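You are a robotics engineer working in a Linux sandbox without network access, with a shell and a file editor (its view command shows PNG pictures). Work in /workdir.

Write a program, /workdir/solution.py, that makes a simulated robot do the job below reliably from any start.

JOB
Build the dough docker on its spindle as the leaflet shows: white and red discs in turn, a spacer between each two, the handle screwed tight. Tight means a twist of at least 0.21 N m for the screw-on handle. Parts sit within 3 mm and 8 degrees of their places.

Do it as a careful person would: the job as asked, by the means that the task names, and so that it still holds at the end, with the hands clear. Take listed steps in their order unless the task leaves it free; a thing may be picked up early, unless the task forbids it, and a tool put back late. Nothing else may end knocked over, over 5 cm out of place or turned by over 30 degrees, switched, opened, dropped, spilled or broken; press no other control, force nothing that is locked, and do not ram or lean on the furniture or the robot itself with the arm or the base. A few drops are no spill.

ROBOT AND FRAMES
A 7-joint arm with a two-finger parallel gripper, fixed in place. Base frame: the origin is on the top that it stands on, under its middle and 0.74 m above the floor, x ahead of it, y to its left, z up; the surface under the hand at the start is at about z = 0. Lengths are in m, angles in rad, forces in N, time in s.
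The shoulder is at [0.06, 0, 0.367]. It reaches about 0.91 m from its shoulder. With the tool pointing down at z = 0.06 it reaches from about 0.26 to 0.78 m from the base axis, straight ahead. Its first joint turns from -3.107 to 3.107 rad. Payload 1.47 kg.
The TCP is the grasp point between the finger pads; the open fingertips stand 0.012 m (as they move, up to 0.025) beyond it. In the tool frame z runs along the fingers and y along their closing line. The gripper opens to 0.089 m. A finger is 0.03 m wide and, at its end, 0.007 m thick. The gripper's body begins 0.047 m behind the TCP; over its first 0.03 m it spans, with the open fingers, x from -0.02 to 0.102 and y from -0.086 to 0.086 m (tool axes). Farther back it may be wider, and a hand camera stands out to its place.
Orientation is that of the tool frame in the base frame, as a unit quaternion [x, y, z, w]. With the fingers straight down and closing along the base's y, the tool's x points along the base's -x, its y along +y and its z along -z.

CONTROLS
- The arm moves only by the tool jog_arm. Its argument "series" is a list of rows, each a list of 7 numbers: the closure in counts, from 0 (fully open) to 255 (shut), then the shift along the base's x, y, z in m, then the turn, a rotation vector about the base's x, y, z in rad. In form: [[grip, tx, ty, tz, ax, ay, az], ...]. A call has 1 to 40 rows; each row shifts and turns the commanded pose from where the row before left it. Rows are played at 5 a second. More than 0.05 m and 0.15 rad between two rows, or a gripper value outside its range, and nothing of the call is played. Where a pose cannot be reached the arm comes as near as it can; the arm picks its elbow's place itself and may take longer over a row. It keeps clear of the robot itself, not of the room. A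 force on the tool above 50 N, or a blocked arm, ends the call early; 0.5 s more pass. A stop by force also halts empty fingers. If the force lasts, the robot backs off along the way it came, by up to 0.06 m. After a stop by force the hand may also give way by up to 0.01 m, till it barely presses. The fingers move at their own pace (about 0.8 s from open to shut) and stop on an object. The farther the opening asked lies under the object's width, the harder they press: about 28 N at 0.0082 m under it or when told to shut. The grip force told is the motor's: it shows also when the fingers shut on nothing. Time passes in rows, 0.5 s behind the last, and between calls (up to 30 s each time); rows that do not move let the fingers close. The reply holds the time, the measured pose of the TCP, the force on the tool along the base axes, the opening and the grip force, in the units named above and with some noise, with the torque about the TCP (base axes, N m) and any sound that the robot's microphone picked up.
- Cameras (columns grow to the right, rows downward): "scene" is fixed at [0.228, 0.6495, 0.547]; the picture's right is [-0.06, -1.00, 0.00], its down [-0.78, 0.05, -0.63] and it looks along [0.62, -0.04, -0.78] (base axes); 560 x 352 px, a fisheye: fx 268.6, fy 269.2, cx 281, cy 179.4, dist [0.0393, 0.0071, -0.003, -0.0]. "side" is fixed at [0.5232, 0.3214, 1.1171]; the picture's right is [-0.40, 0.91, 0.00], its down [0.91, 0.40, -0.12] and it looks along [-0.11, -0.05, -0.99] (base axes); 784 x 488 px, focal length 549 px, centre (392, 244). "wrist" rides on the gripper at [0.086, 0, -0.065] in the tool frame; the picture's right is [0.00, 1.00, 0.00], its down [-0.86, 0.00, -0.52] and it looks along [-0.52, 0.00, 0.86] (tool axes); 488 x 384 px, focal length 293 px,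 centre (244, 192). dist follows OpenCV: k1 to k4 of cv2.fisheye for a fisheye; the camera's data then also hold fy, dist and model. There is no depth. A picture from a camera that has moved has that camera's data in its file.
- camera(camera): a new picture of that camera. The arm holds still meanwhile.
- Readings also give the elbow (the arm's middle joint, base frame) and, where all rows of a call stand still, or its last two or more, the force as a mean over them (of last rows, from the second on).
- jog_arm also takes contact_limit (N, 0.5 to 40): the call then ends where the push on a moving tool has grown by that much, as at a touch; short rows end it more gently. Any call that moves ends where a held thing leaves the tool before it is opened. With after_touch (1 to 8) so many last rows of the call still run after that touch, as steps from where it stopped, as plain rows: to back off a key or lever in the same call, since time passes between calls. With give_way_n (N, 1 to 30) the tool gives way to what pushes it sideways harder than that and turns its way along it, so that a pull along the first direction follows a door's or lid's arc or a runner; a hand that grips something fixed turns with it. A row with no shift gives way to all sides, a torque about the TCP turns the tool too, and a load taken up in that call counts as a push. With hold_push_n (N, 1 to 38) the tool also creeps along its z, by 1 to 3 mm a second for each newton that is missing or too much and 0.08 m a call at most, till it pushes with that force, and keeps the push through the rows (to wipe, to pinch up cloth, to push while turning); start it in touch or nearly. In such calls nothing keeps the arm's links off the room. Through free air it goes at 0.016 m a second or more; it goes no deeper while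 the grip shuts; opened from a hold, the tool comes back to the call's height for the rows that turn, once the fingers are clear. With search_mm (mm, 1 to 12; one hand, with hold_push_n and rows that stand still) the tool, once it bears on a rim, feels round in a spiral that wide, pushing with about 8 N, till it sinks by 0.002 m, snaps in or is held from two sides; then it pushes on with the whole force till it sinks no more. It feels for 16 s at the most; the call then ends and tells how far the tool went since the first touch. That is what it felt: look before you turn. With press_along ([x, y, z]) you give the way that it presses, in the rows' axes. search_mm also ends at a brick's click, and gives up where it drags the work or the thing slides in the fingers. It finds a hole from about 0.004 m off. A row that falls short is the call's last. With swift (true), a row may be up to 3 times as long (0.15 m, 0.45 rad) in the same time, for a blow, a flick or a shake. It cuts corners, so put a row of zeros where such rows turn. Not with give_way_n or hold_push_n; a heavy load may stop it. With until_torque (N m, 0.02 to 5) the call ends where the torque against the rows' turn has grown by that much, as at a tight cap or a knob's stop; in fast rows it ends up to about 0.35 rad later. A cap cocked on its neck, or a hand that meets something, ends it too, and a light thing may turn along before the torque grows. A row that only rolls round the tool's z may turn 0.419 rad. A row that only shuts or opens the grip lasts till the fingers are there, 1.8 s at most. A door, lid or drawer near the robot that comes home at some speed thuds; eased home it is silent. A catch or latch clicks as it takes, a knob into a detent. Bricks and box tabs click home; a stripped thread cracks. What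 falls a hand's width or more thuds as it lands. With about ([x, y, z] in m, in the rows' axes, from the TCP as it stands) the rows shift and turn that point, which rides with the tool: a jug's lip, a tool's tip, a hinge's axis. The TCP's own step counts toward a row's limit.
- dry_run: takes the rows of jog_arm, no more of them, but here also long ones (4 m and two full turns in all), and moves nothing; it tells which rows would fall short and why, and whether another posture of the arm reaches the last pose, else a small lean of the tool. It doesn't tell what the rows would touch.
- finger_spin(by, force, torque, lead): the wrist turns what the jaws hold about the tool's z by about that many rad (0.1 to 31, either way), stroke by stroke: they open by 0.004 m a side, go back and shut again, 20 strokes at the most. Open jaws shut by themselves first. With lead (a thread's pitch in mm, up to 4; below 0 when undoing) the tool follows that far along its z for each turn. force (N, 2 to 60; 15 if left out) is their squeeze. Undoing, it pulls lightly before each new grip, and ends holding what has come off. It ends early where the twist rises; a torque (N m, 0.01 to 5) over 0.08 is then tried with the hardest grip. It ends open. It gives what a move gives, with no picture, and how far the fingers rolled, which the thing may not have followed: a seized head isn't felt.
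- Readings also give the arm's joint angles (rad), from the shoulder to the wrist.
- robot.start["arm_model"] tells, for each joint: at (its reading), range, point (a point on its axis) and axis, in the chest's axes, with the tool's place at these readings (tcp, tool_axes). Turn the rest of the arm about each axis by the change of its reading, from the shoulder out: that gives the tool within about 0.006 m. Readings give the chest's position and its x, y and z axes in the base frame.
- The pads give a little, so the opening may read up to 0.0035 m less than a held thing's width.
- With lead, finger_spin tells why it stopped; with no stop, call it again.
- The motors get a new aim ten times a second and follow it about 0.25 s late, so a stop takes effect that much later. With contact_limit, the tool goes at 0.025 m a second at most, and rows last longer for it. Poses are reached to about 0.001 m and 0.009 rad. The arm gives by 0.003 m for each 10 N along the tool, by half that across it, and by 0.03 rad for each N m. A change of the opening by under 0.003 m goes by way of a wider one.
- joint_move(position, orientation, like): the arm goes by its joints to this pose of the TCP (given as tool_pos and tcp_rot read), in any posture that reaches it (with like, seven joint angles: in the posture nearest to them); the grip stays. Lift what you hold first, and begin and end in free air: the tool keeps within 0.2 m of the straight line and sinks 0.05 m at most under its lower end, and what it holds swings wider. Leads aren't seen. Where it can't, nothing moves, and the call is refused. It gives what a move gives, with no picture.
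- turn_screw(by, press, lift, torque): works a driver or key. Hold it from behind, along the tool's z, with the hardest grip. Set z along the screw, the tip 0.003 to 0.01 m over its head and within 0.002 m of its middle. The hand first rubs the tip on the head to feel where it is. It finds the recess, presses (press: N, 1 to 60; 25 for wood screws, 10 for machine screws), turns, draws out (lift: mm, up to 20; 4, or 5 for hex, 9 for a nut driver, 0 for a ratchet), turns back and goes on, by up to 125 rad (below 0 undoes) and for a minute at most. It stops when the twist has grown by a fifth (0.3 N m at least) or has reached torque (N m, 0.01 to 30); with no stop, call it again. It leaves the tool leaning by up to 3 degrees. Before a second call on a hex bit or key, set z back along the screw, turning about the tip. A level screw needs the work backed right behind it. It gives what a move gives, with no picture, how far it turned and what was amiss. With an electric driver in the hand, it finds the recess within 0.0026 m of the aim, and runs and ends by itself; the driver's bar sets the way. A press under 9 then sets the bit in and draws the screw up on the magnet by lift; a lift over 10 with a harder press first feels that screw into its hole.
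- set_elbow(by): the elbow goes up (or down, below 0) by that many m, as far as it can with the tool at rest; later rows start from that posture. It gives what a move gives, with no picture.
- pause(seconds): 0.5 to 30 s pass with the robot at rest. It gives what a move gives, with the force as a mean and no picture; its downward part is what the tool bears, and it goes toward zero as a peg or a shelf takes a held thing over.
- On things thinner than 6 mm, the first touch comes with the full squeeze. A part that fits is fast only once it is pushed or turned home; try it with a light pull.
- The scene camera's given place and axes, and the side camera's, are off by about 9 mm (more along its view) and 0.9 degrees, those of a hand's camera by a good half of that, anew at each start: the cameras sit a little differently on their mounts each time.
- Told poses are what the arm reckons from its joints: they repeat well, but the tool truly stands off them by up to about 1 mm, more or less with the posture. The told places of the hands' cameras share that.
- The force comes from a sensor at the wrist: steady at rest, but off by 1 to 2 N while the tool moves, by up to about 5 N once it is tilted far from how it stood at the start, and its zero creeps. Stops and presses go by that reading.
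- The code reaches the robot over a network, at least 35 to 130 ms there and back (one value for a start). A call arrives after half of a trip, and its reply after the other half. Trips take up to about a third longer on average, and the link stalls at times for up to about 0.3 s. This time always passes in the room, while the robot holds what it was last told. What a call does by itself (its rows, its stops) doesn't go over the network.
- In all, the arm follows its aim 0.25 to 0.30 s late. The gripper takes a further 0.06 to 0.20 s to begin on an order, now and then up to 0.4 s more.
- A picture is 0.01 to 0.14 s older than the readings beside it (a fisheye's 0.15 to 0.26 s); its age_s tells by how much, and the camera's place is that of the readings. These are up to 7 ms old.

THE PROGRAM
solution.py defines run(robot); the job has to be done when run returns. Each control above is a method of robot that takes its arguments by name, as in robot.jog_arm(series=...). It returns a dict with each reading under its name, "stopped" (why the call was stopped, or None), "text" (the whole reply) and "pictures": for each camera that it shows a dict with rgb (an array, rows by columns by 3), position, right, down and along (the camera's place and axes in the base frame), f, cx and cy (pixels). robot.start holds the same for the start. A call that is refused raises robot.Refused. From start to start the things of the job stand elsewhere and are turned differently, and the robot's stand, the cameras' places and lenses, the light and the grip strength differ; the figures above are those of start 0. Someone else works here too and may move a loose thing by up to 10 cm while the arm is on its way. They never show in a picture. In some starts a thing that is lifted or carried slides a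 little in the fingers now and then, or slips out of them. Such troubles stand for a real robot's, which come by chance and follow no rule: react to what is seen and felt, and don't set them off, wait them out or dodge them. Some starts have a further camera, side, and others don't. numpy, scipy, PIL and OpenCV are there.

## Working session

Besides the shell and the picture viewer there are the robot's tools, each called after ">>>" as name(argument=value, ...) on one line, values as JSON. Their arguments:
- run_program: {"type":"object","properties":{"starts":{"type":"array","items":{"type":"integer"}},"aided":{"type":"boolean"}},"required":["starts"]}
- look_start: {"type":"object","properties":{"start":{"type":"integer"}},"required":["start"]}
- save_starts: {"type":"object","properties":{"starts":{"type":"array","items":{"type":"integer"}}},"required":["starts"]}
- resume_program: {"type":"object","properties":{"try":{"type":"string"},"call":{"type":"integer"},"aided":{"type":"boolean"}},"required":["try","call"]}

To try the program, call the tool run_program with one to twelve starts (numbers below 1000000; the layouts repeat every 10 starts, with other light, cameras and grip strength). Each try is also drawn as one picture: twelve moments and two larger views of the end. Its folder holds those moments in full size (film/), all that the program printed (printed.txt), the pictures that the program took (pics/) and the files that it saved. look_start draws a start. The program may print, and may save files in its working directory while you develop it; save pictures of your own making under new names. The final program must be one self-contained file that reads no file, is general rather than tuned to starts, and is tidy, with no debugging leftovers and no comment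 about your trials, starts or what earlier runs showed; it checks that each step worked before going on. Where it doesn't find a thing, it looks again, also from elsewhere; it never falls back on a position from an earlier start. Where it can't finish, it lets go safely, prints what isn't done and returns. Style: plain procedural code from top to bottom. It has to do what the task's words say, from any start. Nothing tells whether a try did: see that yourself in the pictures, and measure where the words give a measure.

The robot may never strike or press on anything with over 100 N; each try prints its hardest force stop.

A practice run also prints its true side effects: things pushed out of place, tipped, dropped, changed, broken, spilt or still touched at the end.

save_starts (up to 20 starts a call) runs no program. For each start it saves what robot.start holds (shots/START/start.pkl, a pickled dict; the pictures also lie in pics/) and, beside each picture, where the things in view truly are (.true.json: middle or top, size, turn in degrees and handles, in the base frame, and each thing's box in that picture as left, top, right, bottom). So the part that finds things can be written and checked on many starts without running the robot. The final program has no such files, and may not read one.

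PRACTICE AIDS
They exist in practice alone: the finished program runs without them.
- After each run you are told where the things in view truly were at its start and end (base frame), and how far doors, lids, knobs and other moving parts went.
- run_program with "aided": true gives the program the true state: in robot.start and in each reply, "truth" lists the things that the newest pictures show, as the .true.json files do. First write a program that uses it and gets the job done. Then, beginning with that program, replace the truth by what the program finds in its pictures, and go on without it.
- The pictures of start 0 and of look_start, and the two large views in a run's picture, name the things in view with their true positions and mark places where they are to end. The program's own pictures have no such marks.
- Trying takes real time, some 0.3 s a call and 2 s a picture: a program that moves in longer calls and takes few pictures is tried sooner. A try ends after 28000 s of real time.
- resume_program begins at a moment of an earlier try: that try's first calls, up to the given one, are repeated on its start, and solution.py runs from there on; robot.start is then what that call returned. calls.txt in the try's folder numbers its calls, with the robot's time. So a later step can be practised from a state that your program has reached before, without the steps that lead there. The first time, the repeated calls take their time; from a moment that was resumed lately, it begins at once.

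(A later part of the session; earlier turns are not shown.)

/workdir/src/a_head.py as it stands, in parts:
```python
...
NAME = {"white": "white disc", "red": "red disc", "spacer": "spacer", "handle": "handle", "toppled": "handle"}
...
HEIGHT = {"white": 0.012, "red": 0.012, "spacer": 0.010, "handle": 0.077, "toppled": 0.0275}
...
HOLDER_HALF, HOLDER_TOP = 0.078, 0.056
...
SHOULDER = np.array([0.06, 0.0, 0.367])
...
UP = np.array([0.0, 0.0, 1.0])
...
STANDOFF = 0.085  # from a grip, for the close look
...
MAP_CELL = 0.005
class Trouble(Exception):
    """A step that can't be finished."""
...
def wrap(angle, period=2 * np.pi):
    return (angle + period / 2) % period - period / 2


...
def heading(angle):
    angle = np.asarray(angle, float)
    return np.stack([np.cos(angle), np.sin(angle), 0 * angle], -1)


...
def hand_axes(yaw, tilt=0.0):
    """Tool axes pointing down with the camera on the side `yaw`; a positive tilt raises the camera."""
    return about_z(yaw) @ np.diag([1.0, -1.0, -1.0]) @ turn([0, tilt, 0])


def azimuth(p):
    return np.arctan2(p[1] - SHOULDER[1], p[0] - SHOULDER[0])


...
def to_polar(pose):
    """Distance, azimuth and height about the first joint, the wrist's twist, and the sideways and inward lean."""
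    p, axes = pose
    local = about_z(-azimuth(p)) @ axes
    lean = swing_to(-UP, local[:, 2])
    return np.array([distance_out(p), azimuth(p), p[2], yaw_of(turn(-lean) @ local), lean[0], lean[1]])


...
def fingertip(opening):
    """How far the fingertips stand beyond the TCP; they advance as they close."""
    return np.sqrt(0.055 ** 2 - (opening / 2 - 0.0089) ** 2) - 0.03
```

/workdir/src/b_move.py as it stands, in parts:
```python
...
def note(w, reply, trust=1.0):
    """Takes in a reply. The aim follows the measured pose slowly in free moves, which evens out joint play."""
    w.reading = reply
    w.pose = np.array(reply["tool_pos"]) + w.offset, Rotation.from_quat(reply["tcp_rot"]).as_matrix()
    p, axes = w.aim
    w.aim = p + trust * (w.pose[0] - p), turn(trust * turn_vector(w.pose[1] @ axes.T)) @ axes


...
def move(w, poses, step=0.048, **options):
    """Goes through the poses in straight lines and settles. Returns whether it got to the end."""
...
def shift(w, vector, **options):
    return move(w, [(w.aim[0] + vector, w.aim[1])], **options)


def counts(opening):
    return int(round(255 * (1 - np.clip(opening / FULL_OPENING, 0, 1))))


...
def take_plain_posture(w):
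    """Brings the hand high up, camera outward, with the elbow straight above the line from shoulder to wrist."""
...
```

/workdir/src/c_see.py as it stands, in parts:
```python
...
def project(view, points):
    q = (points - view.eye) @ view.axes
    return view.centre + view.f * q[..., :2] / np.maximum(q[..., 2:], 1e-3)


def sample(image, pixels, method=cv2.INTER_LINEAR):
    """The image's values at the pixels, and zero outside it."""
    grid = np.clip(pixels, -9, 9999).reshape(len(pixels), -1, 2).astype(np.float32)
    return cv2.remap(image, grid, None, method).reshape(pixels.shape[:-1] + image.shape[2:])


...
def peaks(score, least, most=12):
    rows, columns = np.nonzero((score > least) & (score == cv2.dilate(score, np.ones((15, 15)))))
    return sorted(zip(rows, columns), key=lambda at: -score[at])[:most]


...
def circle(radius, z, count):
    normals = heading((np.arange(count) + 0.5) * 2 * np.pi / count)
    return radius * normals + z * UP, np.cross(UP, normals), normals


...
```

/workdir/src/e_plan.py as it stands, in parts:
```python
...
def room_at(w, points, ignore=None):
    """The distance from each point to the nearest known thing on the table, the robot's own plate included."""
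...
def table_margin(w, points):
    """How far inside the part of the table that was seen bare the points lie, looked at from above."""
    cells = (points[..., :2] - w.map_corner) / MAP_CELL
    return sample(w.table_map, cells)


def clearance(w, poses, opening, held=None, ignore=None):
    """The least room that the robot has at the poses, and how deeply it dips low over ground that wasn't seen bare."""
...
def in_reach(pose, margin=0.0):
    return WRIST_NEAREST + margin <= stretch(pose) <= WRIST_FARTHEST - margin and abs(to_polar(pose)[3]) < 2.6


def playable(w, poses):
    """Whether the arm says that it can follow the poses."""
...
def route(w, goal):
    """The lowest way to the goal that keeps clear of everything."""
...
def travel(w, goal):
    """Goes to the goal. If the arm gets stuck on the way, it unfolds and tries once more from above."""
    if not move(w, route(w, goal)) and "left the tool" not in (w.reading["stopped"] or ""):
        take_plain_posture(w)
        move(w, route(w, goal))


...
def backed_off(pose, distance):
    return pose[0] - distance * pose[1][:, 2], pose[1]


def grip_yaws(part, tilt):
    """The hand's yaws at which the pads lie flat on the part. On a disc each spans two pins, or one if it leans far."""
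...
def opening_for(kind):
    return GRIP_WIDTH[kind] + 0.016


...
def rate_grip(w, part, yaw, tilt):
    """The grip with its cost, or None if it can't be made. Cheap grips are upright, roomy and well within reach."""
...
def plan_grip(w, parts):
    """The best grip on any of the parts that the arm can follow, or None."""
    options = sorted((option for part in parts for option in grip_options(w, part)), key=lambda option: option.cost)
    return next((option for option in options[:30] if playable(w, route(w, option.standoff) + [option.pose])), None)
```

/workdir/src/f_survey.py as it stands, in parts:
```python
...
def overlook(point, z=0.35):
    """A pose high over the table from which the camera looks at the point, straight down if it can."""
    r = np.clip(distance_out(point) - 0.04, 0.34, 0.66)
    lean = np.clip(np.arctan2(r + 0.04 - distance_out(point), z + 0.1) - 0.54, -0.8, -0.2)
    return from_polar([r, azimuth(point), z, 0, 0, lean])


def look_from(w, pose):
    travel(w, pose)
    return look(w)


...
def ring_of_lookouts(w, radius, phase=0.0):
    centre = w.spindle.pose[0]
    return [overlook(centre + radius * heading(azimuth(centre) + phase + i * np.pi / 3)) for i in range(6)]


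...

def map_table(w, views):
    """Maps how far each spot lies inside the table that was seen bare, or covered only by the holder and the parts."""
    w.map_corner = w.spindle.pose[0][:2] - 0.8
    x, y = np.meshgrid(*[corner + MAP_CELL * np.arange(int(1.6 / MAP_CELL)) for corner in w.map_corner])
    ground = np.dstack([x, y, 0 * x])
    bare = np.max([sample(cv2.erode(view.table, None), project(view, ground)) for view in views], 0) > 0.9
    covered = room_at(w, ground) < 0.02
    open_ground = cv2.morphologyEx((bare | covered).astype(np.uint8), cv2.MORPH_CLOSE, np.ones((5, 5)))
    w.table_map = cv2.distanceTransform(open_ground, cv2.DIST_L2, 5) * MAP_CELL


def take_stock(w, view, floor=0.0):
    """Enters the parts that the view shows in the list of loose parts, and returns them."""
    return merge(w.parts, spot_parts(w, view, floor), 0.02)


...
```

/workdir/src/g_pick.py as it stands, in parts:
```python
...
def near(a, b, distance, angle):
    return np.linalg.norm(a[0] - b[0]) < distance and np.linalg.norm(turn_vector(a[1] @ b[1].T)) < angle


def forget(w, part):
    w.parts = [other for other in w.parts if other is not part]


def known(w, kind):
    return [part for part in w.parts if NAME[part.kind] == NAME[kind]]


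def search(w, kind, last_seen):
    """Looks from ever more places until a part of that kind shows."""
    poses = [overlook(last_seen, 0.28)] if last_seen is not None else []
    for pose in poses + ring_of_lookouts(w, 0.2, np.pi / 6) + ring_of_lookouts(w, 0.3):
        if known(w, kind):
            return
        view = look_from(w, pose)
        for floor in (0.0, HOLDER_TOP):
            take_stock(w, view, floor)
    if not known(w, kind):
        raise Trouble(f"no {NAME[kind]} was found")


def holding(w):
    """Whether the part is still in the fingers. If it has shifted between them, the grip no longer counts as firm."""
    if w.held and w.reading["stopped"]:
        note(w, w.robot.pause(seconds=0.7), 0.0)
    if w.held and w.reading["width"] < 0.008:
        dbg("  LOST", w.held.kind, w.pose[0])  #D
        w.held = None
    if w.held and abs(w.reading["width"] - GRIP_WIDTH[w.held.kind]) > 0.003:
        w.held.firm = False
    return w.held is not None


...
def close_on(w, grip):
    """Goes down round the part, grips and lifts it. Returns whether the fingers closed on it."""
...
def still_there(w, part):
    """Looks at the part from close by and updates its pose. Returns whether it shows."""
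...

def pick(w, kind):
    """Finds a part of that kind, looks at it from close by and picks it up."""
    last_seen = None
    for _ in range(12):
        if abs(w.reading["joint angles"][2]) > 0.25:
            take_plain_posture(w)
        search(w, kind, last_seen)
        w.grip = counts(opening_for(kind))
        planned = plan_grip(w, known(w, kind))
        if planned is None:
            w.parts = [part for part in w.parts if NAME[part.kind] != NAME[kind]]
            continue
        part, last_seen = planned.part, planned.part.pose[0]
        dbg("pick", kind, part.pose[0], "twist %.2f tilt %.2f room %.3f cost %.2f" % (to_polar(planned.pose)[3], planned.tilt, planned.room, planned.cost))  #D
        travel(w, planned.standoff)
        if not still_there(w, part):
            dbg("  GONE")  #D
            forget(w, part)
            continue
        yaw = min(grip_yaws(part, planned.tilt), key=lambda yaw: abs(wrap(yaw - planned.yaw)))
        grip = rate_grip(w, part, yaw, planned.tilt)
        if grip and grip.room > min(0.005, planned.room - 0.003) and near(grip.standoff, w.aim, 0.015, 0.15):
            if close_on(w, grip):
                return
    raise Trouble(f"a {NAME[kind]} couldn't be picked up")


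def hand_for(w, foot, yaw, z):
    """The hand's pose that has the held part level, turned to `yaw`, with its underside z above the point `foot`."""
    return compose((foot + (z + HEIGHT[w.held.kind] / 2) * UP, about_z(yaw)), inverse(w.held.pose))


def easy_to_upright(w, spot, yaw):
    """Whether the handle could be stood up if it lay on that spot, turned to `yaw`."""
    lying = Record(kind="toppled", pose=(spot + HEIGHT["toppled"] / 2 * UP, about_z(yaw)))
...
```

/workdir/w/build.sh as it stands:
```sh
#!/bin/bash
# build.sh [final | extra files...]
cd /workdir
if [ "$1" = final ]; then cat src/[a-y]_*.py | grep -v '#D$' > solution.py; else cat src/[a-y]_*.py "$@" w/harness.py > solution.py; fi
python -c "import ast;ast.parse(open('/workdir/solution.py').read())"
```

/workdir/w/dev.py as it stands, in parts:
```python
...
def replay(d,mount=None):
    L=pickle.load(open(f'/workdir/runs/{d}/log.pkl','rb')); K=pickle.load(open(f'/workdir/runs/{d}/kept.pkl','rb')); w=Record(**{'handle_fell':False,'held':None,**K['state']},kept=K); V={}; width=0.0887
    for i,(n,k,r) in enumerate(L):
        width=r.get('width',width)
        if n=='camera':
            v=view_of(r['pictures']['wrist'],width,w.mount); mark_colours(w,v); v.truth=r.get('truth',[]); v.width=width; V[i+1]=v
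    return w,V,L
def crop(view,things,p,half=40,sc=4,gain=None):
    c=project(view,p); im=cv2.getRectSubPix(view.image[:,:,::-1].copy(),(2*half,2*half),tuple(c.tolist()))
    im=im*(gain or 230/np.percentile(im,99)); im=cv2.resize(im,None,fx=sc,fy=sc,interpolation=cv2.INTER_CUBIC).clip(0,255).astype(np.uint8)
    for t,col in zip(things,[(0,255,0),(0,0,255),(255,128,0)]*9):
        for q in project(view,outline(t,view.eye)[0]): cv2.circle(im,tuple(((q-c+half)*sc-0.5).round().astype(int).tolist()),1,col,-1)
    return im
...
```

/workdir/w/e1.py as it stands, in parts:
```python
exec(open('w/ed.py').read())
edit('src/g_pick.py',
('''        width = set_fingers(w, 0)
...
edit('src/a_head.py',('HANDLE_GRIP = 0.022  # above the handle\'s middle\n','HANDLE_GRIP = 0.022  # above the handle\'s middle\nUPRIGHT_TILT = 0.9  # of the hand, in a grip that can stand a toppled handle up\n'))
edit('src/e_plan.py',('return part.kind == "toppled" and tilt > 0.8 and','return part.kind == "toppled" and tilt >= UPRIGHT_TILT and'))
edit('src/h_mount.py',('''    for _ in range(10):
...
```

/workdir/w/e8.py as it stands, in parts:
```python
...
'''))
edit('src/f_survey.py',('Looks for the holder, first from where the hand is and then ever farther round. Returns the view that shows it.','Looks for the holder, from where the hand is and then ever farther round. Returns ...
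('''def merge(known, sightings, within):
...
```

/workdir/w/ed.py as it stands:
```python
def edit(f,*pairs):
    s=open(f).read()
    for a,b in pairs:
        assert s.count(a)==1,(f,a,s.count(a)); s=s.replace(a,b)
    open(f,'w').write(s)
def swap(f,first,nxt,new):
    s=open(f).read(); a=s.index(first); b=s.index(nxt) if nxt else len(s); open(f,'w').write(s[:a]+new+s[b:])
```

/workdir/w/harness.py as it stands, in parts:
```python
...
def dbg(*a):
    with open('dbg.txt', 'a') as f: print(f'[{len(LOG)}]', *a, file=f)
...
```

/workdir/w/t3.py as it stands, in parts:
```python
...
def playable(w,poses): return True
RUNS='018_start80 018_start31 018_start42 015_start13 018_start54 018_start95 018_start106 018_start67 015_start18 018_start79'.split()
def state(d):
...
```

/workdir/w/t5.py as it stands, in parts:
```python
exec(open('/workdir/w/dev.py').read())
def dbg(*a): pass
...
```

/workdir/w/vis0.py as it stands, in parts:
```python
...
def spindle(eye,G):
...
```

View /workdir/w/a.png

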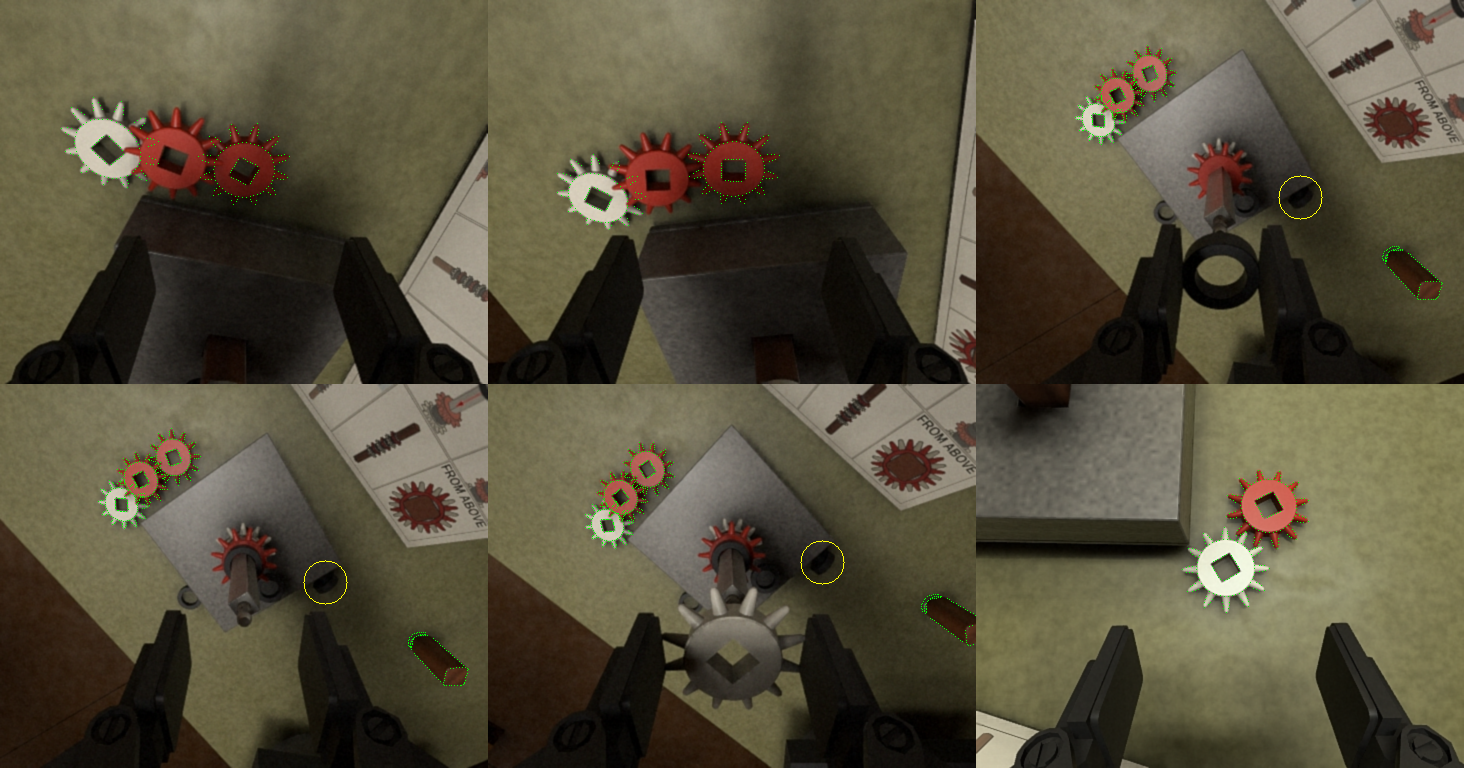

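```bash
cd /workdir && cat runs/018_*/dbg.txt runs/015_*/dbg.txt | grep -o "room [-0-9.]* cost" | sort | uniq -c | head -8; cat > w/e3.py <<'P'
exec(open('w/ed.py').read())
swap('src/g_pick.py','def search(w, kind, last_seen):','def holding(w):','''def drag_clear(w, part):
    """Slides a part that can't be gripped where it lies toward open table, under the shut fingertips."""
    way = way_out(w, part)
    touch = touching_pose(w, part, way)
    forget(w, part)
    if touch is None:
        return
    w.grip = counts(0)
    travel(w, backed_off(touch, STANDOFF))
    if near(w.pose, backed_off(touch, STANDOFF), 0.01, 0.1):
        move(w, [touch, (touch[0] - 0.03 * UP, touch[1])], contact_limit=3)
        dbg("  DRAG", part.kind, part.pose[0], way, "touch", (w.pose[0] - touch[0]) * 1000, w.reading["stopped"])  #D
        if w.pose[0][2] < touch[0][2] + 0.035:
            shift(w, way, step=0.005, hold_push_n=5)
            note(w, w.reading)
            dbg("  dragged", (w.pose[0] - touch[0]) * 1000, w.reading["ft_force"], w.reading["stopped"])  #D
        move(w, [backed_off(w.aim, STANDOFF)], step=0.02)


def search(w, kind, last_seen):
    """Looks from ever more places until a part of that kind shows. Failing that, it stirs what it can't make out."""
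    poses = [overlook(last_seen, 0.28)] if last_seen is not None else []
    views = []
    for pose in poses + ring_of_lookouts(w, 0.2, np.pi / 6) + ring_of_lookouts(w, 0.3):
        if known(w, kind):
            return
        views.append(look_from(w, pose))
        for floor in (0.0, HOLDER_TOP):
            take_stock(w, views[-1], floor)
    if not known(w, kind):
        spots = strays(w, views)
        dbg("  STRAYS", spots)  #D
        if not spots:
            raise Trouble(f"no {NAME[kind]} was found")
        for spot in spots:
            drag_clear(w, Record(kind=kind, pose=(spot, np.eye(3))))


''')
swap('src/g_pick.py','def pick(w, kind):','def hand_for(','''def pick(w, kind):
    """Finds a part of that kind, looks at it from close by and picks it up."""
    last_seen, misses = None, 0
    for _ in range(15):
        if abs(w.reading["joint angles"][2]) > 0.25:
            take_plain_posture(w)
        search(w, kind, last_seen)
        if not known(w, kind):
            continue
        w.grip = counts(opening_for(kind))
        planned = plan_grip(w, known(w, kind))
        part = planned.part if planned else known(w, kind)[0]
        last_seen = part.pose[0]
        if planned is None or planned.room < 0.001 or misses == 2:
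            drag_clear(w, part)
            misses = 0
            continue
        dbg("pick", kind, part.pose[0], "twist %.2f tilt %.2f room %.3f cost %.2f" % (to_polar(planned.pose)[3], planned.tilt, planned.room, planned.cost))  #D
        travel(w, planned.standoff)
        if not still_there(w, part):
            dbg("  GONE")  #D
            forget(w, part)
            misses = 0
            continue
        yaw = min(grip_yaws(part, planned.tilt), key=lambda yaw: abs(wrap(yaw - planned.yaw)))
        grip = rate_grip(w, part, yaw, planned.tilt)
        if grip and grip.room > min(0.005, planned.room - 0.003) and near(grip.standoff, w.aim, 0.015, 0.15):
            if close_on(w, grip):
                return
            misses += 1
    raise Trouble(f"a {NAME[kind]} couldn't be picked up")


''')
open('src/e_plan.py','a').write('''

def way_out(w, part):
    """The level shift that takes the part farthest from its neighbours, on the table and within easy reach."""
    ways = 0.06 * heading(np.arange(24) * np.pi / 12)
    tracks = part.pose[0] + np.linspace(0.15, 1, 6)[:, None, None] * ways
    room = np.minimum(np.minimum(room_at(w, tracks, part), table_margin(w, tracks)), 0.09)
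    out = np.linalg.norm((tracks - SHOULDER)[..., :2], axis=2)
    return ways[np.argmax(np.sum(room - np.maximum(abs(out - 0.48) - 0.18, 0), 0))]


def touching_pose(w, part, way):
    """The roomiest pose with the shut fingertips on the part that can be shifted by `way`, or None."""
    top, options = part.pose[0] + HEIGHT[part.kind] / 2 * UP, []
    for tilt in (0, 0.25, -0.25, 0.5, -0.5, 0.8):
        for yaw in azimuth(top) + np.arange(12) * np.pi / 6:
            axes = hand_axes(yaw, tilt)
            touch = top - axes @ [-0.015 * np.sign(tilt), 0, fingertip(0)], axes
            poses = [backed_off(touch, STANDOFF), backed_off(touch, 0.04), touch, (touch[0] + way, axes)]
            room = clearance(w, poses, 0, ignore=part)[0]
            if room > 0 and all(in_reach(pose, 0.004) for pose in poses):
                options.append((0.01 * abs(tilt) + 0.001 * abs(to_polar(touch)[3]) - min(room, 0.012), poses))
    options.sort(key=lambda option: option[0])
    return next((poses[2] for _, poses in options[:10] if playable(w, route(w, poses[0]) + poses[1:])), None)
''')
edit('src/f_survey.py',('''def map_table(w, views):
    """Maps how far each spot lies inside the table that was seen bare, or covered only by the holder and the parts."""
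    w.map_corner = w.spindle.pose[0][:2] - 0.8
    x, y = np.meshgrid(*[corner + MAP_CELL * np.arange(int(1.6 / MAP_CELL)) for corner in w.map_corner])
    ground = np.dstack([x, y, 0 * x])
''','''def map_cells(w, z):
    x, y = np.meshgrid(*[corner + MAP_CELL * np.arange(int(1.6 / MAP_CELL)) for corner in w.map_corner])
    return np.dstack([x, y, 0 * x + z])


def map_table(w, views):
    """Maps how far each spot lies inside the table that was seen bare, or covered only by the holder and the parts."""
    w.map_corner = w.spindle.pose[0][:2] - 0.8
    ground = map_cells(w, 0.0)
'''),
('''def take_stock(''','''def strays(w, views):
    """Spots on the table where the views show something that isn't known, such as a part on its edge."""
    cells = map_cells(w, 0.008)
    shown = np.sum([sample(view.clear, project(view, cells)) > 0.9 for view in views], 0)
    bare = np.max([sample(view.table, project(view, cells)) for view in views], 0) > 0.9
    odd = (shown > 1) & ~bare & (w.table_map > 0.02) & (room_at(w, cells) > 0.006)
    return [cells[at] for at in peaks(cv2.GaussianBlur(odd.astype(np.float32), (0, 0), 1.5), 0.35, 3)]


def take_stock('''))
P
python w/e3.py; python w/resume.py 024_start20007 w_279 "count = 1"; w/build.sh w/r.py
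```

```text
      1 room 0.006 cost
      1 room 0.007 cost
      3 room 0.008 cost
      1 room 0.009 cost
      1 room 0.010 cost
      1 room 0.011 cost
      4 room 0.012 cost
      2 room 0.014 cost
```

>>> resume_program(try="024_start20007", call=360, aided=true)

```text
start 20007: the program ran to its end; ended at 652 s after 26 calls; force stops 0; side effects: none; picture: runs/025_start20007/film.png
truly, at the start (base frame, m): pin disc middle [0.551, -0.265, 0.006], turned 150.0 degrees; spacer ring middle [0.478, -0.114, 0.005], turned 139.0 degrees; pin disc middle [0.411, -0.383, 0.006], turned 159.0 degrees; spacer ring middle [0.361, -0.069, 0.005], turned 100.0 degrees; pin disc middle [0.46, -0.493, 0.006], turned 169.0 degrees; spacer ring middle [0.244, 0.017, 0.005], turned 118.0 degrees; pin disc middle [0.583, -0.373, 0.006], turned 175.0 degrees; spacer ring middle [0.301, -0.134, 0.005], turned 102.0 degrees; pin disc middle [0.675, -0.466, 0.006], turned -150.0 degrees; spacer ring middle [0.262, -0.06, 0.005], turned 151.0 degrees; pin disc middle [0.488, -0.594, 0.006], turned -139.0 degrees; screw-on handle middle [0.162, -0.193, 0.039], turned 140.0 degrees; docker spindle middle [0.353, -0.255, 0.12], turned 135.0 degrees; granite holder middle [0.353, -0.255, 0.028], turned 135.0 degrees
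truly, at the end (base frame, m): pin disc middle [0.353, -0.255, 0.182], turned -45.0 degrees; spacer ring middle [0.353, -0.255, 0.149], turned 60.0 degrees; pin disc middle [0.411, -0.383, 0.006], turned 162.0 degrees; spacer ring middle [0.354, -0.255, 0.106], turned 72.0 degrees; pin disc middle [0.354, -0.255, 0.095], turned 134.0 degrees; spacer ring middle [0.353, -0.255, 0.171], turned -172.0 degrees; pin disc middle [0.354, -0.254, 0.117], turned -45.0 degrees; spacer ring middle [0.311, -0.159, 0.005], turned 106.0 degrees; pin disc middle [0.354, -0.255, 0.139], turned 135.0 degrees; spacer ring middle [0.353, -0.254, 0.128], turned -99.0 degrees; pin disc middle [0.354, -0.254, 0.16], turned -135.0 degrees; screw-on handle middle [0.162, -0.193, 0.039], turned 140.0 degrees; docker spindle middle [0.354, -0.255, 0.12], turned 135.0 degrees; granite holder middle [0.354, -0.255, 0.028], turned 135.0 degrees; leaflet middle [0.108, -0.414, 0.133], turned 120.0 degrees
Done
calls 26 real s 94 clock 651.7
```

```bash
cd /workdir && cut -c1-220 runs/025_start20007/dbg.txt; python w/resume.py 024_start20003 w_267 "count = 5"; w/build.sh w/r.py
```

```text
[6]    ! jog_arm [0.3642, -0.397, 0.0363] 0.0 [0.0, -0.1, -1.0] ['stopped in row 3: the force on the tool changed by as much as was asked; the commanded pose now lies on the ro']
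[6]   DRAG white [ 0.3587 -0.3912  0.006 ] [-0.0424 -0.0424  0.    ] touch [-0.3391  0.8743 -3.2987] stopped in row 3: the force on the tool changed by as much as was asked; the commanded pose now lies on the row's line,
[7]   dragged [-40.8391 -42.9257  -2.6987] [-0.1, 1.5, 6.3] None
[11] pick white [ 0.32   -0.4327  0.006 ] twist 0.00 tilt 0.00 room 0.026 cost 0.00
[15]   at grip: off [-0.3386 -0.3981 -0.1338] [-0.1, -0.1, -0.9]
[16]   closed 0.0563 [-0.3, 0.0, -0.7]
[17]   route [[0.34, -0.37, 0.11], [0.34, -0.37, 0.28]] room 0.029
[19]   held [-0.2742 -0.2882 -0.0145] [-0.   0.  -0.3] score 0.32 share 0.96
[19]   wide [-0.2384 -0.3287 -1.8165] [ 5.7 -0.3  0.4] score 0.66 share 0.95
[19]   spindle [ 0.0555 -0.1162  0.0094] [-0.04  0.25  0.25] score 0.72 share 0.96
[21]   down z 0.2111 of 0.2112 off [-0.2902 -0.0564] [-0.3, -0.3, -1.1] 0.0563
[22]   down z 0.2002 of 0.2002 off [-0.2902 -0.1564] [-0.3, -0.2, -1.1] 0.0563
[23]   down z 0.1772 of 0.1775 off [-0.2902  0.2436] [-0.4, -0.2, -1.3] 0.0563
[26]   stack [-0.4593  0.2494 -1.1936] score 0.72 share 1.00
```

>>> resume_program(try="024_start20003", call=314, aided=true)

```text
start 20003: the program ran to its end; ended at 1281 s after 447 calls; force stops 0; side effects: none; picture: runs/026_start20003/film.png
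truly, at the start (base frame, m): pin disc middle [0.407, -0.392, 0.006], turned 145.0 degrees; spacer ring middle [0.283, -0.246, 0.005], turned 159.0 degrees; pin disc middle [0.331, -0.5, 0.006], turned 135.0 degrees; spacer ring middle [0.211, -0.148, 0.005], turned 108.0 degrees; pin disc middle [0.353, -0.601, 0.006], turned -179.0 degrees; spacer ring middle [0.138, -0.199, 0.005], turned 153.0 degrees; pin disc middle [0.491, -0.441, 0.006], turned -155.0 degrees; spacer ring middle [0.133, -0.295, 0.005], turned 133.0 degrees; pin disc middle [0.535, -0.562, 0.006], turned -101.0 degrees; spacer ring middle [0.032, -0.313, 0.005], turned 171.0 degrees; pin disc middle [0.446, -0.654, 0.006], turned -90.0 degrees; screw-on handle middle [-0.064, -0.295, 0.039], turned 103.0 degrees; docker spindle middle [0.212, -0.396, 0.12], turned 135.0 degrees; leaflet middle [0.119, -0.624, 0.133], turned 143.0 degrees; granite holder middle [0.212, -0.396, 0.028], turned 135.0 degrees
truly, at the end (base frame, m): pin disc middle [0.213, -0.396, 0.182], turned -135.0 degrees; spacer ring middle [0.212, -0.396, 0.149], turned 44.0 degrees; pin disc middle [0.293, -0.521, 0.006], turned -145.0 degrees; spacer ring middle [0.213, -0.396, 0.128], turned 1.0 degrees; pin disc middle [0.212, -0.396, 0.095], turned 43.0 degrees; spacer ring middle [0.212, -0.396, 0.106], turned -164.0 degrees; pin disc middle [0.212, -0.396, 0.16], turned -45.0 degrees; spacer ring middle [0.213, -0.396, 0.171], turned -166.0 degrees; pin disc middle [0.212, -0.396, 0.139], turned -136.0 degrees; spacer ring middle [0.101, -0.362, 0.015], turned -138.0 degrees; pin disc middle [0.212, -0.396, 0.117], turned 135.0 degrees; screw-on handle middle [-0.064, -0.295, 0.039], turned 103.0 degrees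; leaflet middle [0.119, -0.624, 0.133], turned 143.0 degrees; docker spindle middle [0.212, -0.396, 0.12], turned 135.0 degrees; granite holder middle [0.212, -0.396, 0.028], turned 135.0 degrees
Not done a spacer couldn't be picked up
calls 447 real s 1136 clock 1281.2
```

```bash
cd /workdir && grep -v "down z\|  held\|  wide\|  spindle\|route\|  stack" runs/026_start20003/dbg.txt | cut -c1-150 | head -60
```

```text
[1] pick red [ 0.3059 -0.4662  0.006 ] twist 0.56 tilt 0.00 room 0.007 cost 0.21
[6]    ! jog_arm [0.3043, -0.472, 0.0365] 0.0 [0.0, -0.4, 0.9] ['stopped in row 3: the force on the tool changed by as much as was asked; the commande
[6]   DRAG red [ 0.3036 -0.4722  0.006 ] [-0.0155 -0.058   0.    ] touch [ 0.7219 -0.3542  0.2369] stopped in row 3: the force on the tool changed by 
[7]   dragged [-14.7781 -58.7542   0.1369] [0.4, 1.4, 5.9] None
[12]    ! jog_arm [0.341, -0.4399, 0.0364] 0.0 [0.0, -0.2, 1.3] ['stopped in row 3: the force on the tool changed by as much as was asked; the command
[12]   DRAG red [ 0.3412 -0.4412  0.006 ] [-0.   -0.06  0.  ] touch [-0.195   0.8075  0.1549] stopped in row 3: the force on the tool changed by as mu
[13]   dragged [  0.305  -59.4925   0.2549] [0.0, 1.6, 5.4] None
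[17] pick red [ 0.3431 -0.4918  0.006 ] twist -1.53 tilt 0.00 room 0.013 cost 0.08
[21]   at grip: off [ 0.3351  0.2521 -0.0837] [0.1, -0.2, 0.5]
[22]   closed 0.0564 [-0.4, -0.4, 0.6]
[39] pick spacer [ 0.1752 -0.3557  0.061 ] twist 0.80 tilt 0.90 room 0.003 cost 1.54
[41]   REFIT 0.80
[43]   at grip: off [ 0.6484  0.0612 -0.0632] [-0.9, 0.3, -0.3]
[44]   closed 0.0319 [-1.0, 0.5, -0.2]
[45]   set aside at [ 0.0801 -0.3227  0.0264]
[47]    ! jog_arm [0.0806, -0.3221, 0.0285] 0.0319 [-1.1, 0.0, 0.4] ['stopped in row 3: the force on the tool changed by as much as was asked; the com
[53] pick spacer [ 0.0879 -0.3188  0.005 ] twist 0.00 tilt 0.00 room 0.024 cost 0.00
[57]   at grip: off [ 0.5377 -0.2515 -0.7309] [-0.2, -0.3, 0.9]
[58]   closed 0.0312 [-0.3, -0.2, 1.0]
[69] pick white [ 0.3637 -0.3952  0.006 ] twist 0.35 tilt 0.00 room 0.018 cost 0.01
[73]   at grip: off [-0.1958  0.0287 -0.2825] [0.1, -0.3, 0.9]
[74]   closed 0.0564 [-0.2, -0.1, 1.3]
[108]   STRAYS [array([ 0.2777, -0.7916,  0.008 ])]
[133]   STRAYS [array([ 0.2777, -0.7916,  0.008 ])]
[157]   STRAYS [array([ 0.2777, -0.7916,  0.008 ])]
[181]   STRAYS [array([ 0.2777, -0.7916,  0.008 ])]
[205]   STRAYS [array([ 0.2777, -0.7916,  0.008 ])]
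[229]   STRAYS [array([ 0.2777, -0.7916,  0.008 ])]
[253]   STRAYS [array([ 0.2777, -0.7916,  0.008 ])]
[277]   STRAYS [array([ 0.2777, -0.7866,  0.008 ])]
[302]   STRAYS [array([ 0.2777, -0.7916,  0.008 ])]
[326]   STRAYS [array([ 0.2777, -0.7916,  0.008 ])]
[350]   STRAYS [array([ 0.2777, -0.7916,  0.008 ])]
[374]   STRAYS [array([ 0.2777, -0.7916,  0.008 ])]
[398]   STRAYS [array([ 0.2777, -0.7916,  0.008 ])]
[422]   STRAYS [array([ 0.2777, -0.7916,  0.008 ])]
[446]   STRAYS [array([ 0.2777, -0.7916,  0.008 ])]
```

```bash
cd /workdir && cat > w/t6.py <<'P'
exec(open('/workdir/w/dev.py').read())
def dbg(*a): pass
w,V,L=replay('026_start20003')
w.spindle.stack_top=0.1885; w.parts=[p for p in w.parts if p.kind=='handle']
views=[v for c,v in V.items() if 84<c<=108]; print(len(views))
p=np.array([0.101,-0.362,0.015]); ims=[]
for v in views:
    px=project(v,p)
    if 5<px[0]<483 and 5<px[1]<379:
        a=crop(v,[],p,30,4,gain=1.5); m=cv2.getRectSubPix(v.table.astype(np.float32),(60,60),tuple(px.tolist()))
        b=np.dstack([cv2.resize(m*255,None,fx=4,fy=4).astype(np.uint8)]*3); ims.append(np.vstack([a,b]))
cells = map_cells(w, 0.008)
shown = np.sum([sample(view.clear, project(view, cells)) > 0.9 for view in views], 0)
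bare = np.max([sample(view.table, project(view, cells)) for view in views], 0) > 0.9
ok=(shown > 1) & (w.table_map > 0.02) & (room_at(w, cells) > 0.006)
M=np.dstack([ok*90,bare*90,(ok&~bare)*255]).astype(np.uint8)[60:260,60:260]
M=cv2.resize(M,(480,480),interpolation=cv2.INTER_NEAREST)
cv2.circle(M,tuple((((p[:2]-w.map_corner)/MAP_CELL-60)*2.4).astype(int).tolist()),14,(255,255,0))
cv2.imwrite('/workdir/w/a.png',np.hstack(ims[:5]+[M]))
P
python w/t6.py
```

```text
12
```

View /workdir/w/a.png

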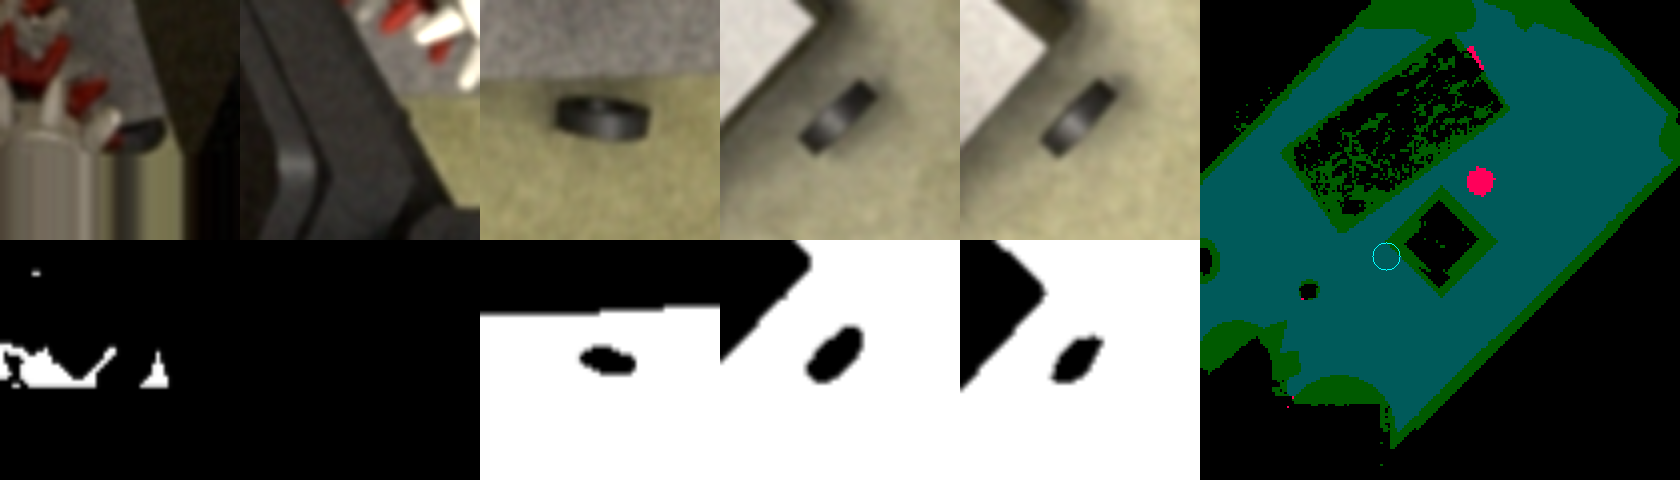

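```bash
cd /workdir && cat > w/e4.py <<'P'
exec(open('w/ed.py').read())
swap('src/f_survey.py','def strays(w, views):','def take_stock(','''def strays(w, views):
    """Spots where the views agree on a small gap in the table that nothing known explains: a part on edge, say."""
    cells, votes = map_cells(w, 0.012), 0
    for view in views:
        bare = sample(view.table, project(view, cells))
        votes += cv2.morphologyEx(bare, cv2.MORPH_BLACKHAT, np.ones((13, 13))) - 0.5 * bare
    votes = cv2.GaussianBlur(votes, (0, 0), 0.8) * (w.table_map > 0.02) * (room_at(w, cells) > 0.004)
    return [cells[at] for at in peaks(votes, 0.7, 3)]


''')
P
python w/e4.py; cat > w/t6.py <<'P'
exec(open('/workdir/w/dev.py').read())
def dbg(*a): pass
def show(w,views):
    cells, votes = map_cells(w, 0.012), 0
    for view in views:
        bare = sample(view.table, project(view, cells))
        votes += cv2.morphologyEx(bare, cv2.MORPH_BLACKHAT, np.ones((13, 13))) - 0.5 * bare
    votes = cv2.GaussianBlur(votes, (0, 0), 0.8) * (w.table_map > 0.02) * (room_at(w, cells) > 0.004)
    return [(cells[at][:2].round(3).tolist(),round(float(votes[at]),1)) for at in peaks(votes, 0.2, 20)]
w,V,L=replay('026_start20003')
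w.spindle.stack_top=0.1885; w.parts=[p for p in w.parts if p.kind=='handle']
for lo in (84,110,134): print(show(w,[v for c,v in V.items() if lo<c<=lo+24]))
del V,L
for d in '018_start80 018_start31 018_start42 015_start13 018_start54 018_start95 018_start106 018_start67 015_start18 018_start79'.split():
    w,V,L=replay(d); views=[v for c,v in V.items() if c<20]
    a=show(w,views); sp=[p for p in w.parts if p.kind=='spacer']; w.parts=[p for p in w.parts if p.kind!='spacer']
    print(d,a,'| unknown spacers',[v for _,v in show(w,views)])
P
python w/t6.py
```

```text
[([0.293, -0.542], 7.2), ([0.293, -0.502], 7.1), ([0.103, -0.362], 4.3), ([-0.077, -0.282], 3.4), ([0.283, -0.772], 2.9), ([-0.077, -0.102], 1.3), ([-0.102, -0.552], 1.2), ([-0.032, -0.657], 1.1), ([0.078, -0.772], 0.8), ([0.308, -0.422], 0.8), ([0.178, -0.312], 0.7), ([0.023, -0.812], 0.5), ([-0.042, -0.472], 0.5), ([-0.122, -0.222], 0.4), ([-0.177, -0.622], 0.3), ([0.238, -0.302], 0.2)]
[([0.293, -0.542], 7.0), ([0.298, -0.502], 6.8), ([0.103, -0.362], 4.8), ([-0.077, -0.282], 3.5), ([0.278, -0.782], 2.5), ([-0.067, -0.102], 1.1), ([-0.027, -0.657], 1.1), ([-0.062, -0.497], 1.0), ([0.193, -0.297], 0.9), ([0.308, -0.422], 0.7), ([0.078, -0.777], 0.6), ([0.028, -0.802], 0.5), ([0.033, -0.802], 0.5), ([0.028, -0.797], 0.5), ([-0.122, -0.222], 0.5), ([-0.097, -0.547], 0.4), ([-0.172, -0.632], 0.4)]
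[([0.293, -0.542], 7.1), ([0.293, -0.502], 6.9), ([0.103, -0.362], 4.7), ([-0.077, -0.282], 3.4), ([0.273, -0.787], 3.0), ([0.303, -0.427], 1.2), ([0.078, -0.777], 1.0), ([0.193, -0.297], 0.9), ([-0.037, -0.652], 0.8), ([-0.037, -0.467], 0.8), ([-0.067, -0.507], 0.8), ([0.333, -0.832], 0.7), ([-0.122, -0.557], 0.6), ([-0.077, -0.102], 0.6), ([-0.122, -0.222], 0.5), ([0.133, -0.777], 0.4), ([0.018, -0.812], 0.4)]
018_start80 [([0.261, -0.123], 3.1), ([0.421, 0.307], 2.3), ([0.111, -0.073], 2.0), ([0.621, -0.078], 2.0), ([0.526, -0.048], 1.7), ([0.326, -0.318], 1.6), ([0.491, 0.237], 1.4), ([0.296, 0.192], 1.4), ([0.811, 0.292], 1.0), ([0.371, 0.117], 1.0), ([0.106, 0.067], 1.0), ([0.691, 0.002], 0.9), ([0.796, 0.347], 0.5), ([0.391, -0.363], 0.5), ([0.666, 0.417], 0.4), ([0.051, -0.113], 0.3), ([0.456, 0.412], 0.2), ([0.196, -0.208], 0.2)] | unknown spacers [3.1, 2.3, 2.0, 2.0, 1.7, 1.6, 1.4, 1.4, 1.0, 1.0, 1.0, 0.9, 0.6, 0.5, 0.5, 0.4, 0.3, 0.2, 0.2]
018_start31 [([-0.023, -0.355], 2.2), ([0.192, -0.295], 2.1), ([0.102, -0.405], 1.7), ([0.197, -0.5], 1.4), ([0.312, -0.375], 1.3), ([0.307, -0.42], 1.1), ([-0.233, -0.39], 1.0), ([-0.273, -0.435], 1.0), ([-0.123, -0.1], 0.9), ([-0.068, -0.1], 0.8), ([0.377, -0.7], 0.7), ([0.487, -0.445], 0.6), ([0.127, -0.65], 0.5), ([-0.178, -0.25], 0.5), ([-0.128, -0.17], 0.4)] | unknown spacers [2.2, 2.1, 1.7, 1.4, 1.3, 1.1, 1.0, 1.0, 0.9, 0.8, 0.7, 0.6, 0.5, 0.5, 0.4]
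018_start42 [([-0.102, -0.296], 2.7), ([-0.097, -0.101], 2.3), ([-0.137, -0.416], 2.1), ([0.308, -0.421], 1.7), ([0.313, -0.376], 1.5), ([0.103, -0.406], 1.4), ([0.198, -0.291], 1.0), ([-0.232, -0.486], 0.9), ([0.198, -0.501], 0.8), ([0.073, -0.101], 0.6), ([0.133, -0.766], 0.5), ([0.328, -0.726], 0.4), ([0.008, -0.836], 0.4)] | unknown spacers [2.7, 2.3, 2.1, 1.7, 1.5, 1.5, 1.4, 1.0, 0.9, 0.8, 0.6, 0.5, 0.4, 0.4, 0.3]
015_start13 [([-0.079, -0.282], 3.2), ([-0.079, -0.102], 2.9), ([0.311, -0.377], 2.8), ([-0.059, -0.477], 2.6), ([-0.109, -0.512], 2.4), ([0.306, -0.422], 2.1), ([0.296, -0.752], 2.0), ([0.231, -0.497], 1.1), ([-0.114, -0.622], 1.1), ([0.171, -0.827], 1.0), ([0.106, -0.772], 1.0), ([0.231, -0.297], 0.8), ([0.456, -0.447], 0.7), ([0.071, -0.102], 0.6), ([0.111, -0.377], 0.5), ([-0.259, -0.507], 0.5), ([-0.054, -0.727], 0.3), ([-0.049, -0.727], 0.3), ([-0.044, -0.727], 0.3)] | unknown spacers [3.2, 2.9, 2.8, 2.6, 2.4, 2.1, 2.0, 1.1, 1.1, 1.0, 1.0, 0.8, 0.7, 0.6, 0.5, 0.5, 0.3, 0.3, 0.3]
018_start54 [([-0.211, 0.509], 3.5), ([-0.051, 0.204], 3.3), ([0.054, 0.704], 2.3), ([-0.196, 0.399], 2.0), ([-0.196, 0.284], 1.7), ([-0.096, 0.674], 1.3), ([0.039, 0.194], 1.1), ([-0.166, 0.629], 0.7), ([0.119, 0.064], 0.7), ([0.359, 0.209], 0.7), ([0.189, 0.084], 0.5), ([-0.211, 0.609], 0.4), ([0.134, 0.464], 0.3), ([0.229, 0.314], 0.3)] | unknown spacers [3.5, 3.3, 2.3, 2.0, 1.7, 1.3, 1.1, 0.7, 0.7, 0.7, 0.5, 0.4, 0.3, 0.3]
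018_start95 [([-0.02, 0.204], 3.1), ([0.035, 0.194], 3.1), ([-0.13, 0.244], 2.7), ([-0.21, 0.484], 2.6), ([-0.225, 0.439], 2.5), ([0.295, 0.774], 2.4), ([-0.15, 0.349], 2.2), ([0.16, 0.114], 1.3), ([-0.225, 0.569], 1.1), ([-0.16, 0.629], 0.8), ([0.355, 0.169], 0.7), ([0.305, 0.199], 0.6), ([-0.24, 0.254], 0.6), ([0.185, 0.504], 0.4)] | unknown spacers [3.1, 3.1, 2.7, 2.6, 2.5, 2.4, 2.2, 1.3, 1.1, 0.8, 0.7, 0.6, 0.6, 0.4]
018_start106 [([0.274, -0.39], 1.9), ([0.104, -0.28], 1.9), ([0.094, -0.12], 1.8), ([0.234, -0.51], 1.5), ([0.264, -0.46], 1.5), ([0.719, -0.405], 0.9), ([0.744, -0.26], 0.9), ([0.719, -0.345], 0.7), ([0.089, 0.08], 0.3)] | unknown spacers [1.9, 1.9, 1.8, 1.5, 1.5, 0.9, 0.9, 0.7, 0.3]
018_start67 [([0.148, -0.176], 3.6), ([0.253, -0.236], 2.5), ([0.073, -0.111], 2.5), ([0.333, -0.156], 2.3), ([-0.082, -0.101], 2.2), ([0.188, -0.621], 2.0), ([0.453, -0.236], 1.9), ([0.448, -0.281], 1.8), ([-0.027, -0.416], 1.6), ([0.378, -0.351], 1.4), ([0.018, -0.496], 1.3), ([-0.037, -0.226], 1.3), ([-0.087, -0.311], 0.8), ([0.043, -0.196], 0.5), ([0.473, -0.566], 0.3)] | unknown spacers [3.6, 2.5, 2.5, 2.3, 2.2, 2.0, 1.9, 1.8, 1.6, 1.4, 1.3, 1.3, 0.8, 0.5, 0.3]
015_start18 [([0.09, -0.13], 2.7), ([0.09, -0.265], 1.9), ([0.405, -0.56], 1.5), ([0.28, -0.495], 1.4), ([0.66, 0.0], 1.4), ([0.315, -0.59], 1.0), ([0.36, -0.555], 1.0), ([0.735, -0.415], 1.0), ([-0.0, -0.47], 0.5)] | unknown spacers [2.7, 1.9, 1.5, 1.4, 1.4, 1.0, 1.0, 1.0, 0.5, 0.5]
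018_start79 [([0.11, 0.185], 2.7), ([0.18, 0.73], 2.1), ([-0.06, 0.195], 1.5), ([-0.08, 0.255], 1.4), ([-0.105, 0.705], 1.0), ([0.105, -0.065], 1.0), ([0.095, 0.115], 1.0), ([0.115, 0.03], 1.0), ([0.135, 0.45], 0.7), ([0.165, 0.115], 0.4), ([0.135, 0.395], 0.4), ([0.185, 0.07], 0.3), ([-0.16, 0.815], 0.3)] | unknown spacers [2.7, 2.1, 1.5, 1.4, 1.0, 1.0, 1.0, 1.0, 0.7, 0.4, 0.3, 0.3]
```

```bash
cd /workdir && cat > w/e4.py <<'P'
exec(open('w/ed.py').read())
swap('src/f_survey.py','def strays(w, views):','def take_stock(','''def strays(w, views):
    """Spots where the views agree on a patch on the table that nothing known explains: a part on its edge, say."""
    cells, votes = map_cells(w, 0.012), 0
    taken = (room_at(w, cells) < 0) | (w.table_map < 0.01)
    for view in views:
        bare = sample(view.table, project(view, cells)) > 0.8
        patches = cv2.connectedComponents(np.uint8(~bare))[1]
        votes += (~bare & ~np.isin(patches, patches[taken])) - 0.3 * bare
    return [cells[at] for at in peaks(cv2.GaussianBlur(votes, (0, 0), 1), STRAY, 3)]


''')
P
python w/e4.py; cat > w/t6.py <<'P'
exec(open('/workdir/w/dev.py').read())
def dbg(*a): pass
STRAY=0.1
_p=peaks
def peaks(s,l,m=12):
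    global SC
    r=_p(s,l,m); SC=[round(float(s[a]),1) for a in r]; return r
def show(w,views): return list(zip([p[:2].round(3).tolist() for p in strays(w,views)],SC))
w,V,L=replay('026_start20003')
w.spindle.stack_top=0.1885; w.parts=[p for p in w.parts if p.kind=='handle']
for lo in (84,110,134): print(show(w,[v for c,v in V.items() if lo<c<=lo+24]))
del V,L
for d in '018_start80 018_start31 018_start42 015_start13 018_start54 018_start95 018_start106 018_start67 015_start18 018_start79'.split():
    w,V,L=replay(d); views=[v for c,v in V.items() if c<20]
    a=show(w,views); sp=[p for p in w.parts if p.kind=='spacer']; w.parts=[p for p in w.parts if p.kind!='spacer']
    print(d,a,'| unknown spacers',[v for _,v in show(w,views)])
P
python w/t6.py
```

```text
[([0.293, -0.522], 4.0), ([0.103, -0.362], 2.8), ([-0.112, -0.082], 0.2)]
[([0.288, -0.512], 4.0), ([0.103, -0.362], 2.9)]
[([0.293, -0.522], 4.0), ([0.103, -0.362], 2.1)]
018_start80 [([0.506, 0.317], 6.0), ([0.606, 0.332], 4.4), ([0.311, 0.347], 4.1)] | unknown spacers [6.0, 4.4, 4.1]
018_start31 [([0.332, -0.49], 6.0), ([0.282, -0.59], 5.5), ([0.357, -0.36], 5.5)] | unknown spacers [6.0, 5.5, 5.5]
018_start42 [([0.353, -0.481], 7.0), ([0.273, -0.536], 7.0), ([0.413, -0.381], 4.4)] | unknown spacers [7.0, 7.0, 4.4]
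015_start13 [([0.331, -0.502], 6.0), ([0.366, -0.602], 4.5), ([0.486, -0.442], 4.0)] | unknown spacers [6.0, 4.5, 4.0]
018_start54 [([0.249, 0.274], 5.0), ([0.189, 0.189], 3.7), ([0.284, 0.099], 3.2)] | unknown spacers [5.0, 3.7, 3.2]
018_start95 [([0.215, 0.274], 5.0), ([0.17, 0.184], 3.9), ([0.335, 0.304], 3.8)] | unknown spacers [5.0, 3.9, 3.8]
018_start106 [([0.584, -0.1], 6.0), ([0.624, -0.195], 5.3), ([0.519, 0.0], 4.1)] | unknown spacers [6.0, 5.3, 4.1]
018_start67 [([0.538, -0.266], 6.1), ([0.408, -0.386], 5.0), ([0.583, -0.376], 5.0)] | unknown spacers [6.1, 5.0, 5.0]
015_start18 [([0.57, -0.11], 6.0), ([0.57, -0.005], 3.5), ([0.665, -0.225], 3.4)] | unknown spacers [6.0, 3.5, 3.4]
018_start79 [([0.28, 0.105], 4.2), ([0.125, 0.27], 4.0), ([0.185, 0.185], 3.5)] | unknown spacers [4.2, 4.0, 3.5]
```

```bash
cd /workdir && sed -i 's/taken = (room_at(w, cells) < 0) |/taken = (room_at(w, cells) < 0.004) |/' src/f_survey.py && python w/t6.py
```

```text
[([0.293, -0.522], 4.0), ([0.103, -0.362], 2.8), ([-0.112, -0.082], 0.2)]
[([0.288, -0.512], 4.0), ([0.103, -0.362], 2.9)]
[([0.293, -0.522], 4.0), ([0.103, -0.362], 2.1)]
018_start80 [([0.096, 0.082], 0.1)] | unknown spacers [0.7, 0.7, 0.3]
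018_start31 [] | unknown spacers [0.6]
018_start42 [([0.073, -0.101], 0.3)] | unknown spacers [1.9, 1.1, 0.4]
015_start13 [] | unknown spacers [0.7, 0.3]
018_start54 [([-0.211, 0.514], 1.9), ([0.039, 0.194], 1.6)] | unknown spacers [1.9, 1.6, 0.6]
018_start95 [([-0.175, 0.379], 0.6), ([0.035, 0.194], 0.3), ([-0.235, 0.534], 0.2)] | unknown spacers [0.8, 0.6, 0.6]
018_start106 [([0.094, -0.12], 0.3)] | unknown spacers [0.4, 0.3, 0.2]
018_start67 [([-0.027, -0.181], 0.5)] | unknown spacers [0.8, 0.7, 0.5]
015_start18 [([0.36, -0.555], 0.2)] | unknown spacers [0.9, 0.2]
018_start79 [([0.135, 0.385], 0.3)] | unknown spacers [1.2, 0.6, 0.4]
```

```bash
cd /workdir && cat > w/e5.py <<'P'
exec(open('w/ed.py').read())
edit('src/f_survey.py',('STRAY, 3)','1.0, 3)'))
swap('src/g_pick.py','def search(w, kind, last_seen):','def holding(w):','''def search(w, kind, last_seen):
    """Looks from ever more places until a part of that kind shows. Failing that, it stirs what it can't make out."""
    poses = [overlook(last_seen, 0.28)] if last_seen is not None else []
    for phase in (0.5, 0.0, 0.25, 0.75):
        views = []
        for pose in poses + ring_of_lookouts(w, 0.2, phase) + ring_of_lookouts(w, 0.3, phase - 0.5):
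            if not known(w, kind):
                views.append(look_from(w, pose))
                for floor in (0.0, HOLDER_TOP):
                    take_stock(w, views[-1], floor)
        if known(w, kind):
            return
        dbg("  STRAYS", strays(w, views))  #D
        for spot in strays(w, views):
            drag_clear(w, Record(kind=kind, pose=(spot, np.eye(3))))
    raise Trouble(f"no {NAME[kind]} was found")


''')
edit('src/g_pick.py',('''        if not known(w, kind):
            continue
        w.grip''','''        w.grip'''))
P
python w/e5.py; python w/resume.py 026_start20003; 
```

```text
[('w_0', 0.1545), ('w_32', 0.1665), ('w_50', 0.1665), ('w_68', 0.1765), ('w_84', 0.1885)]
```

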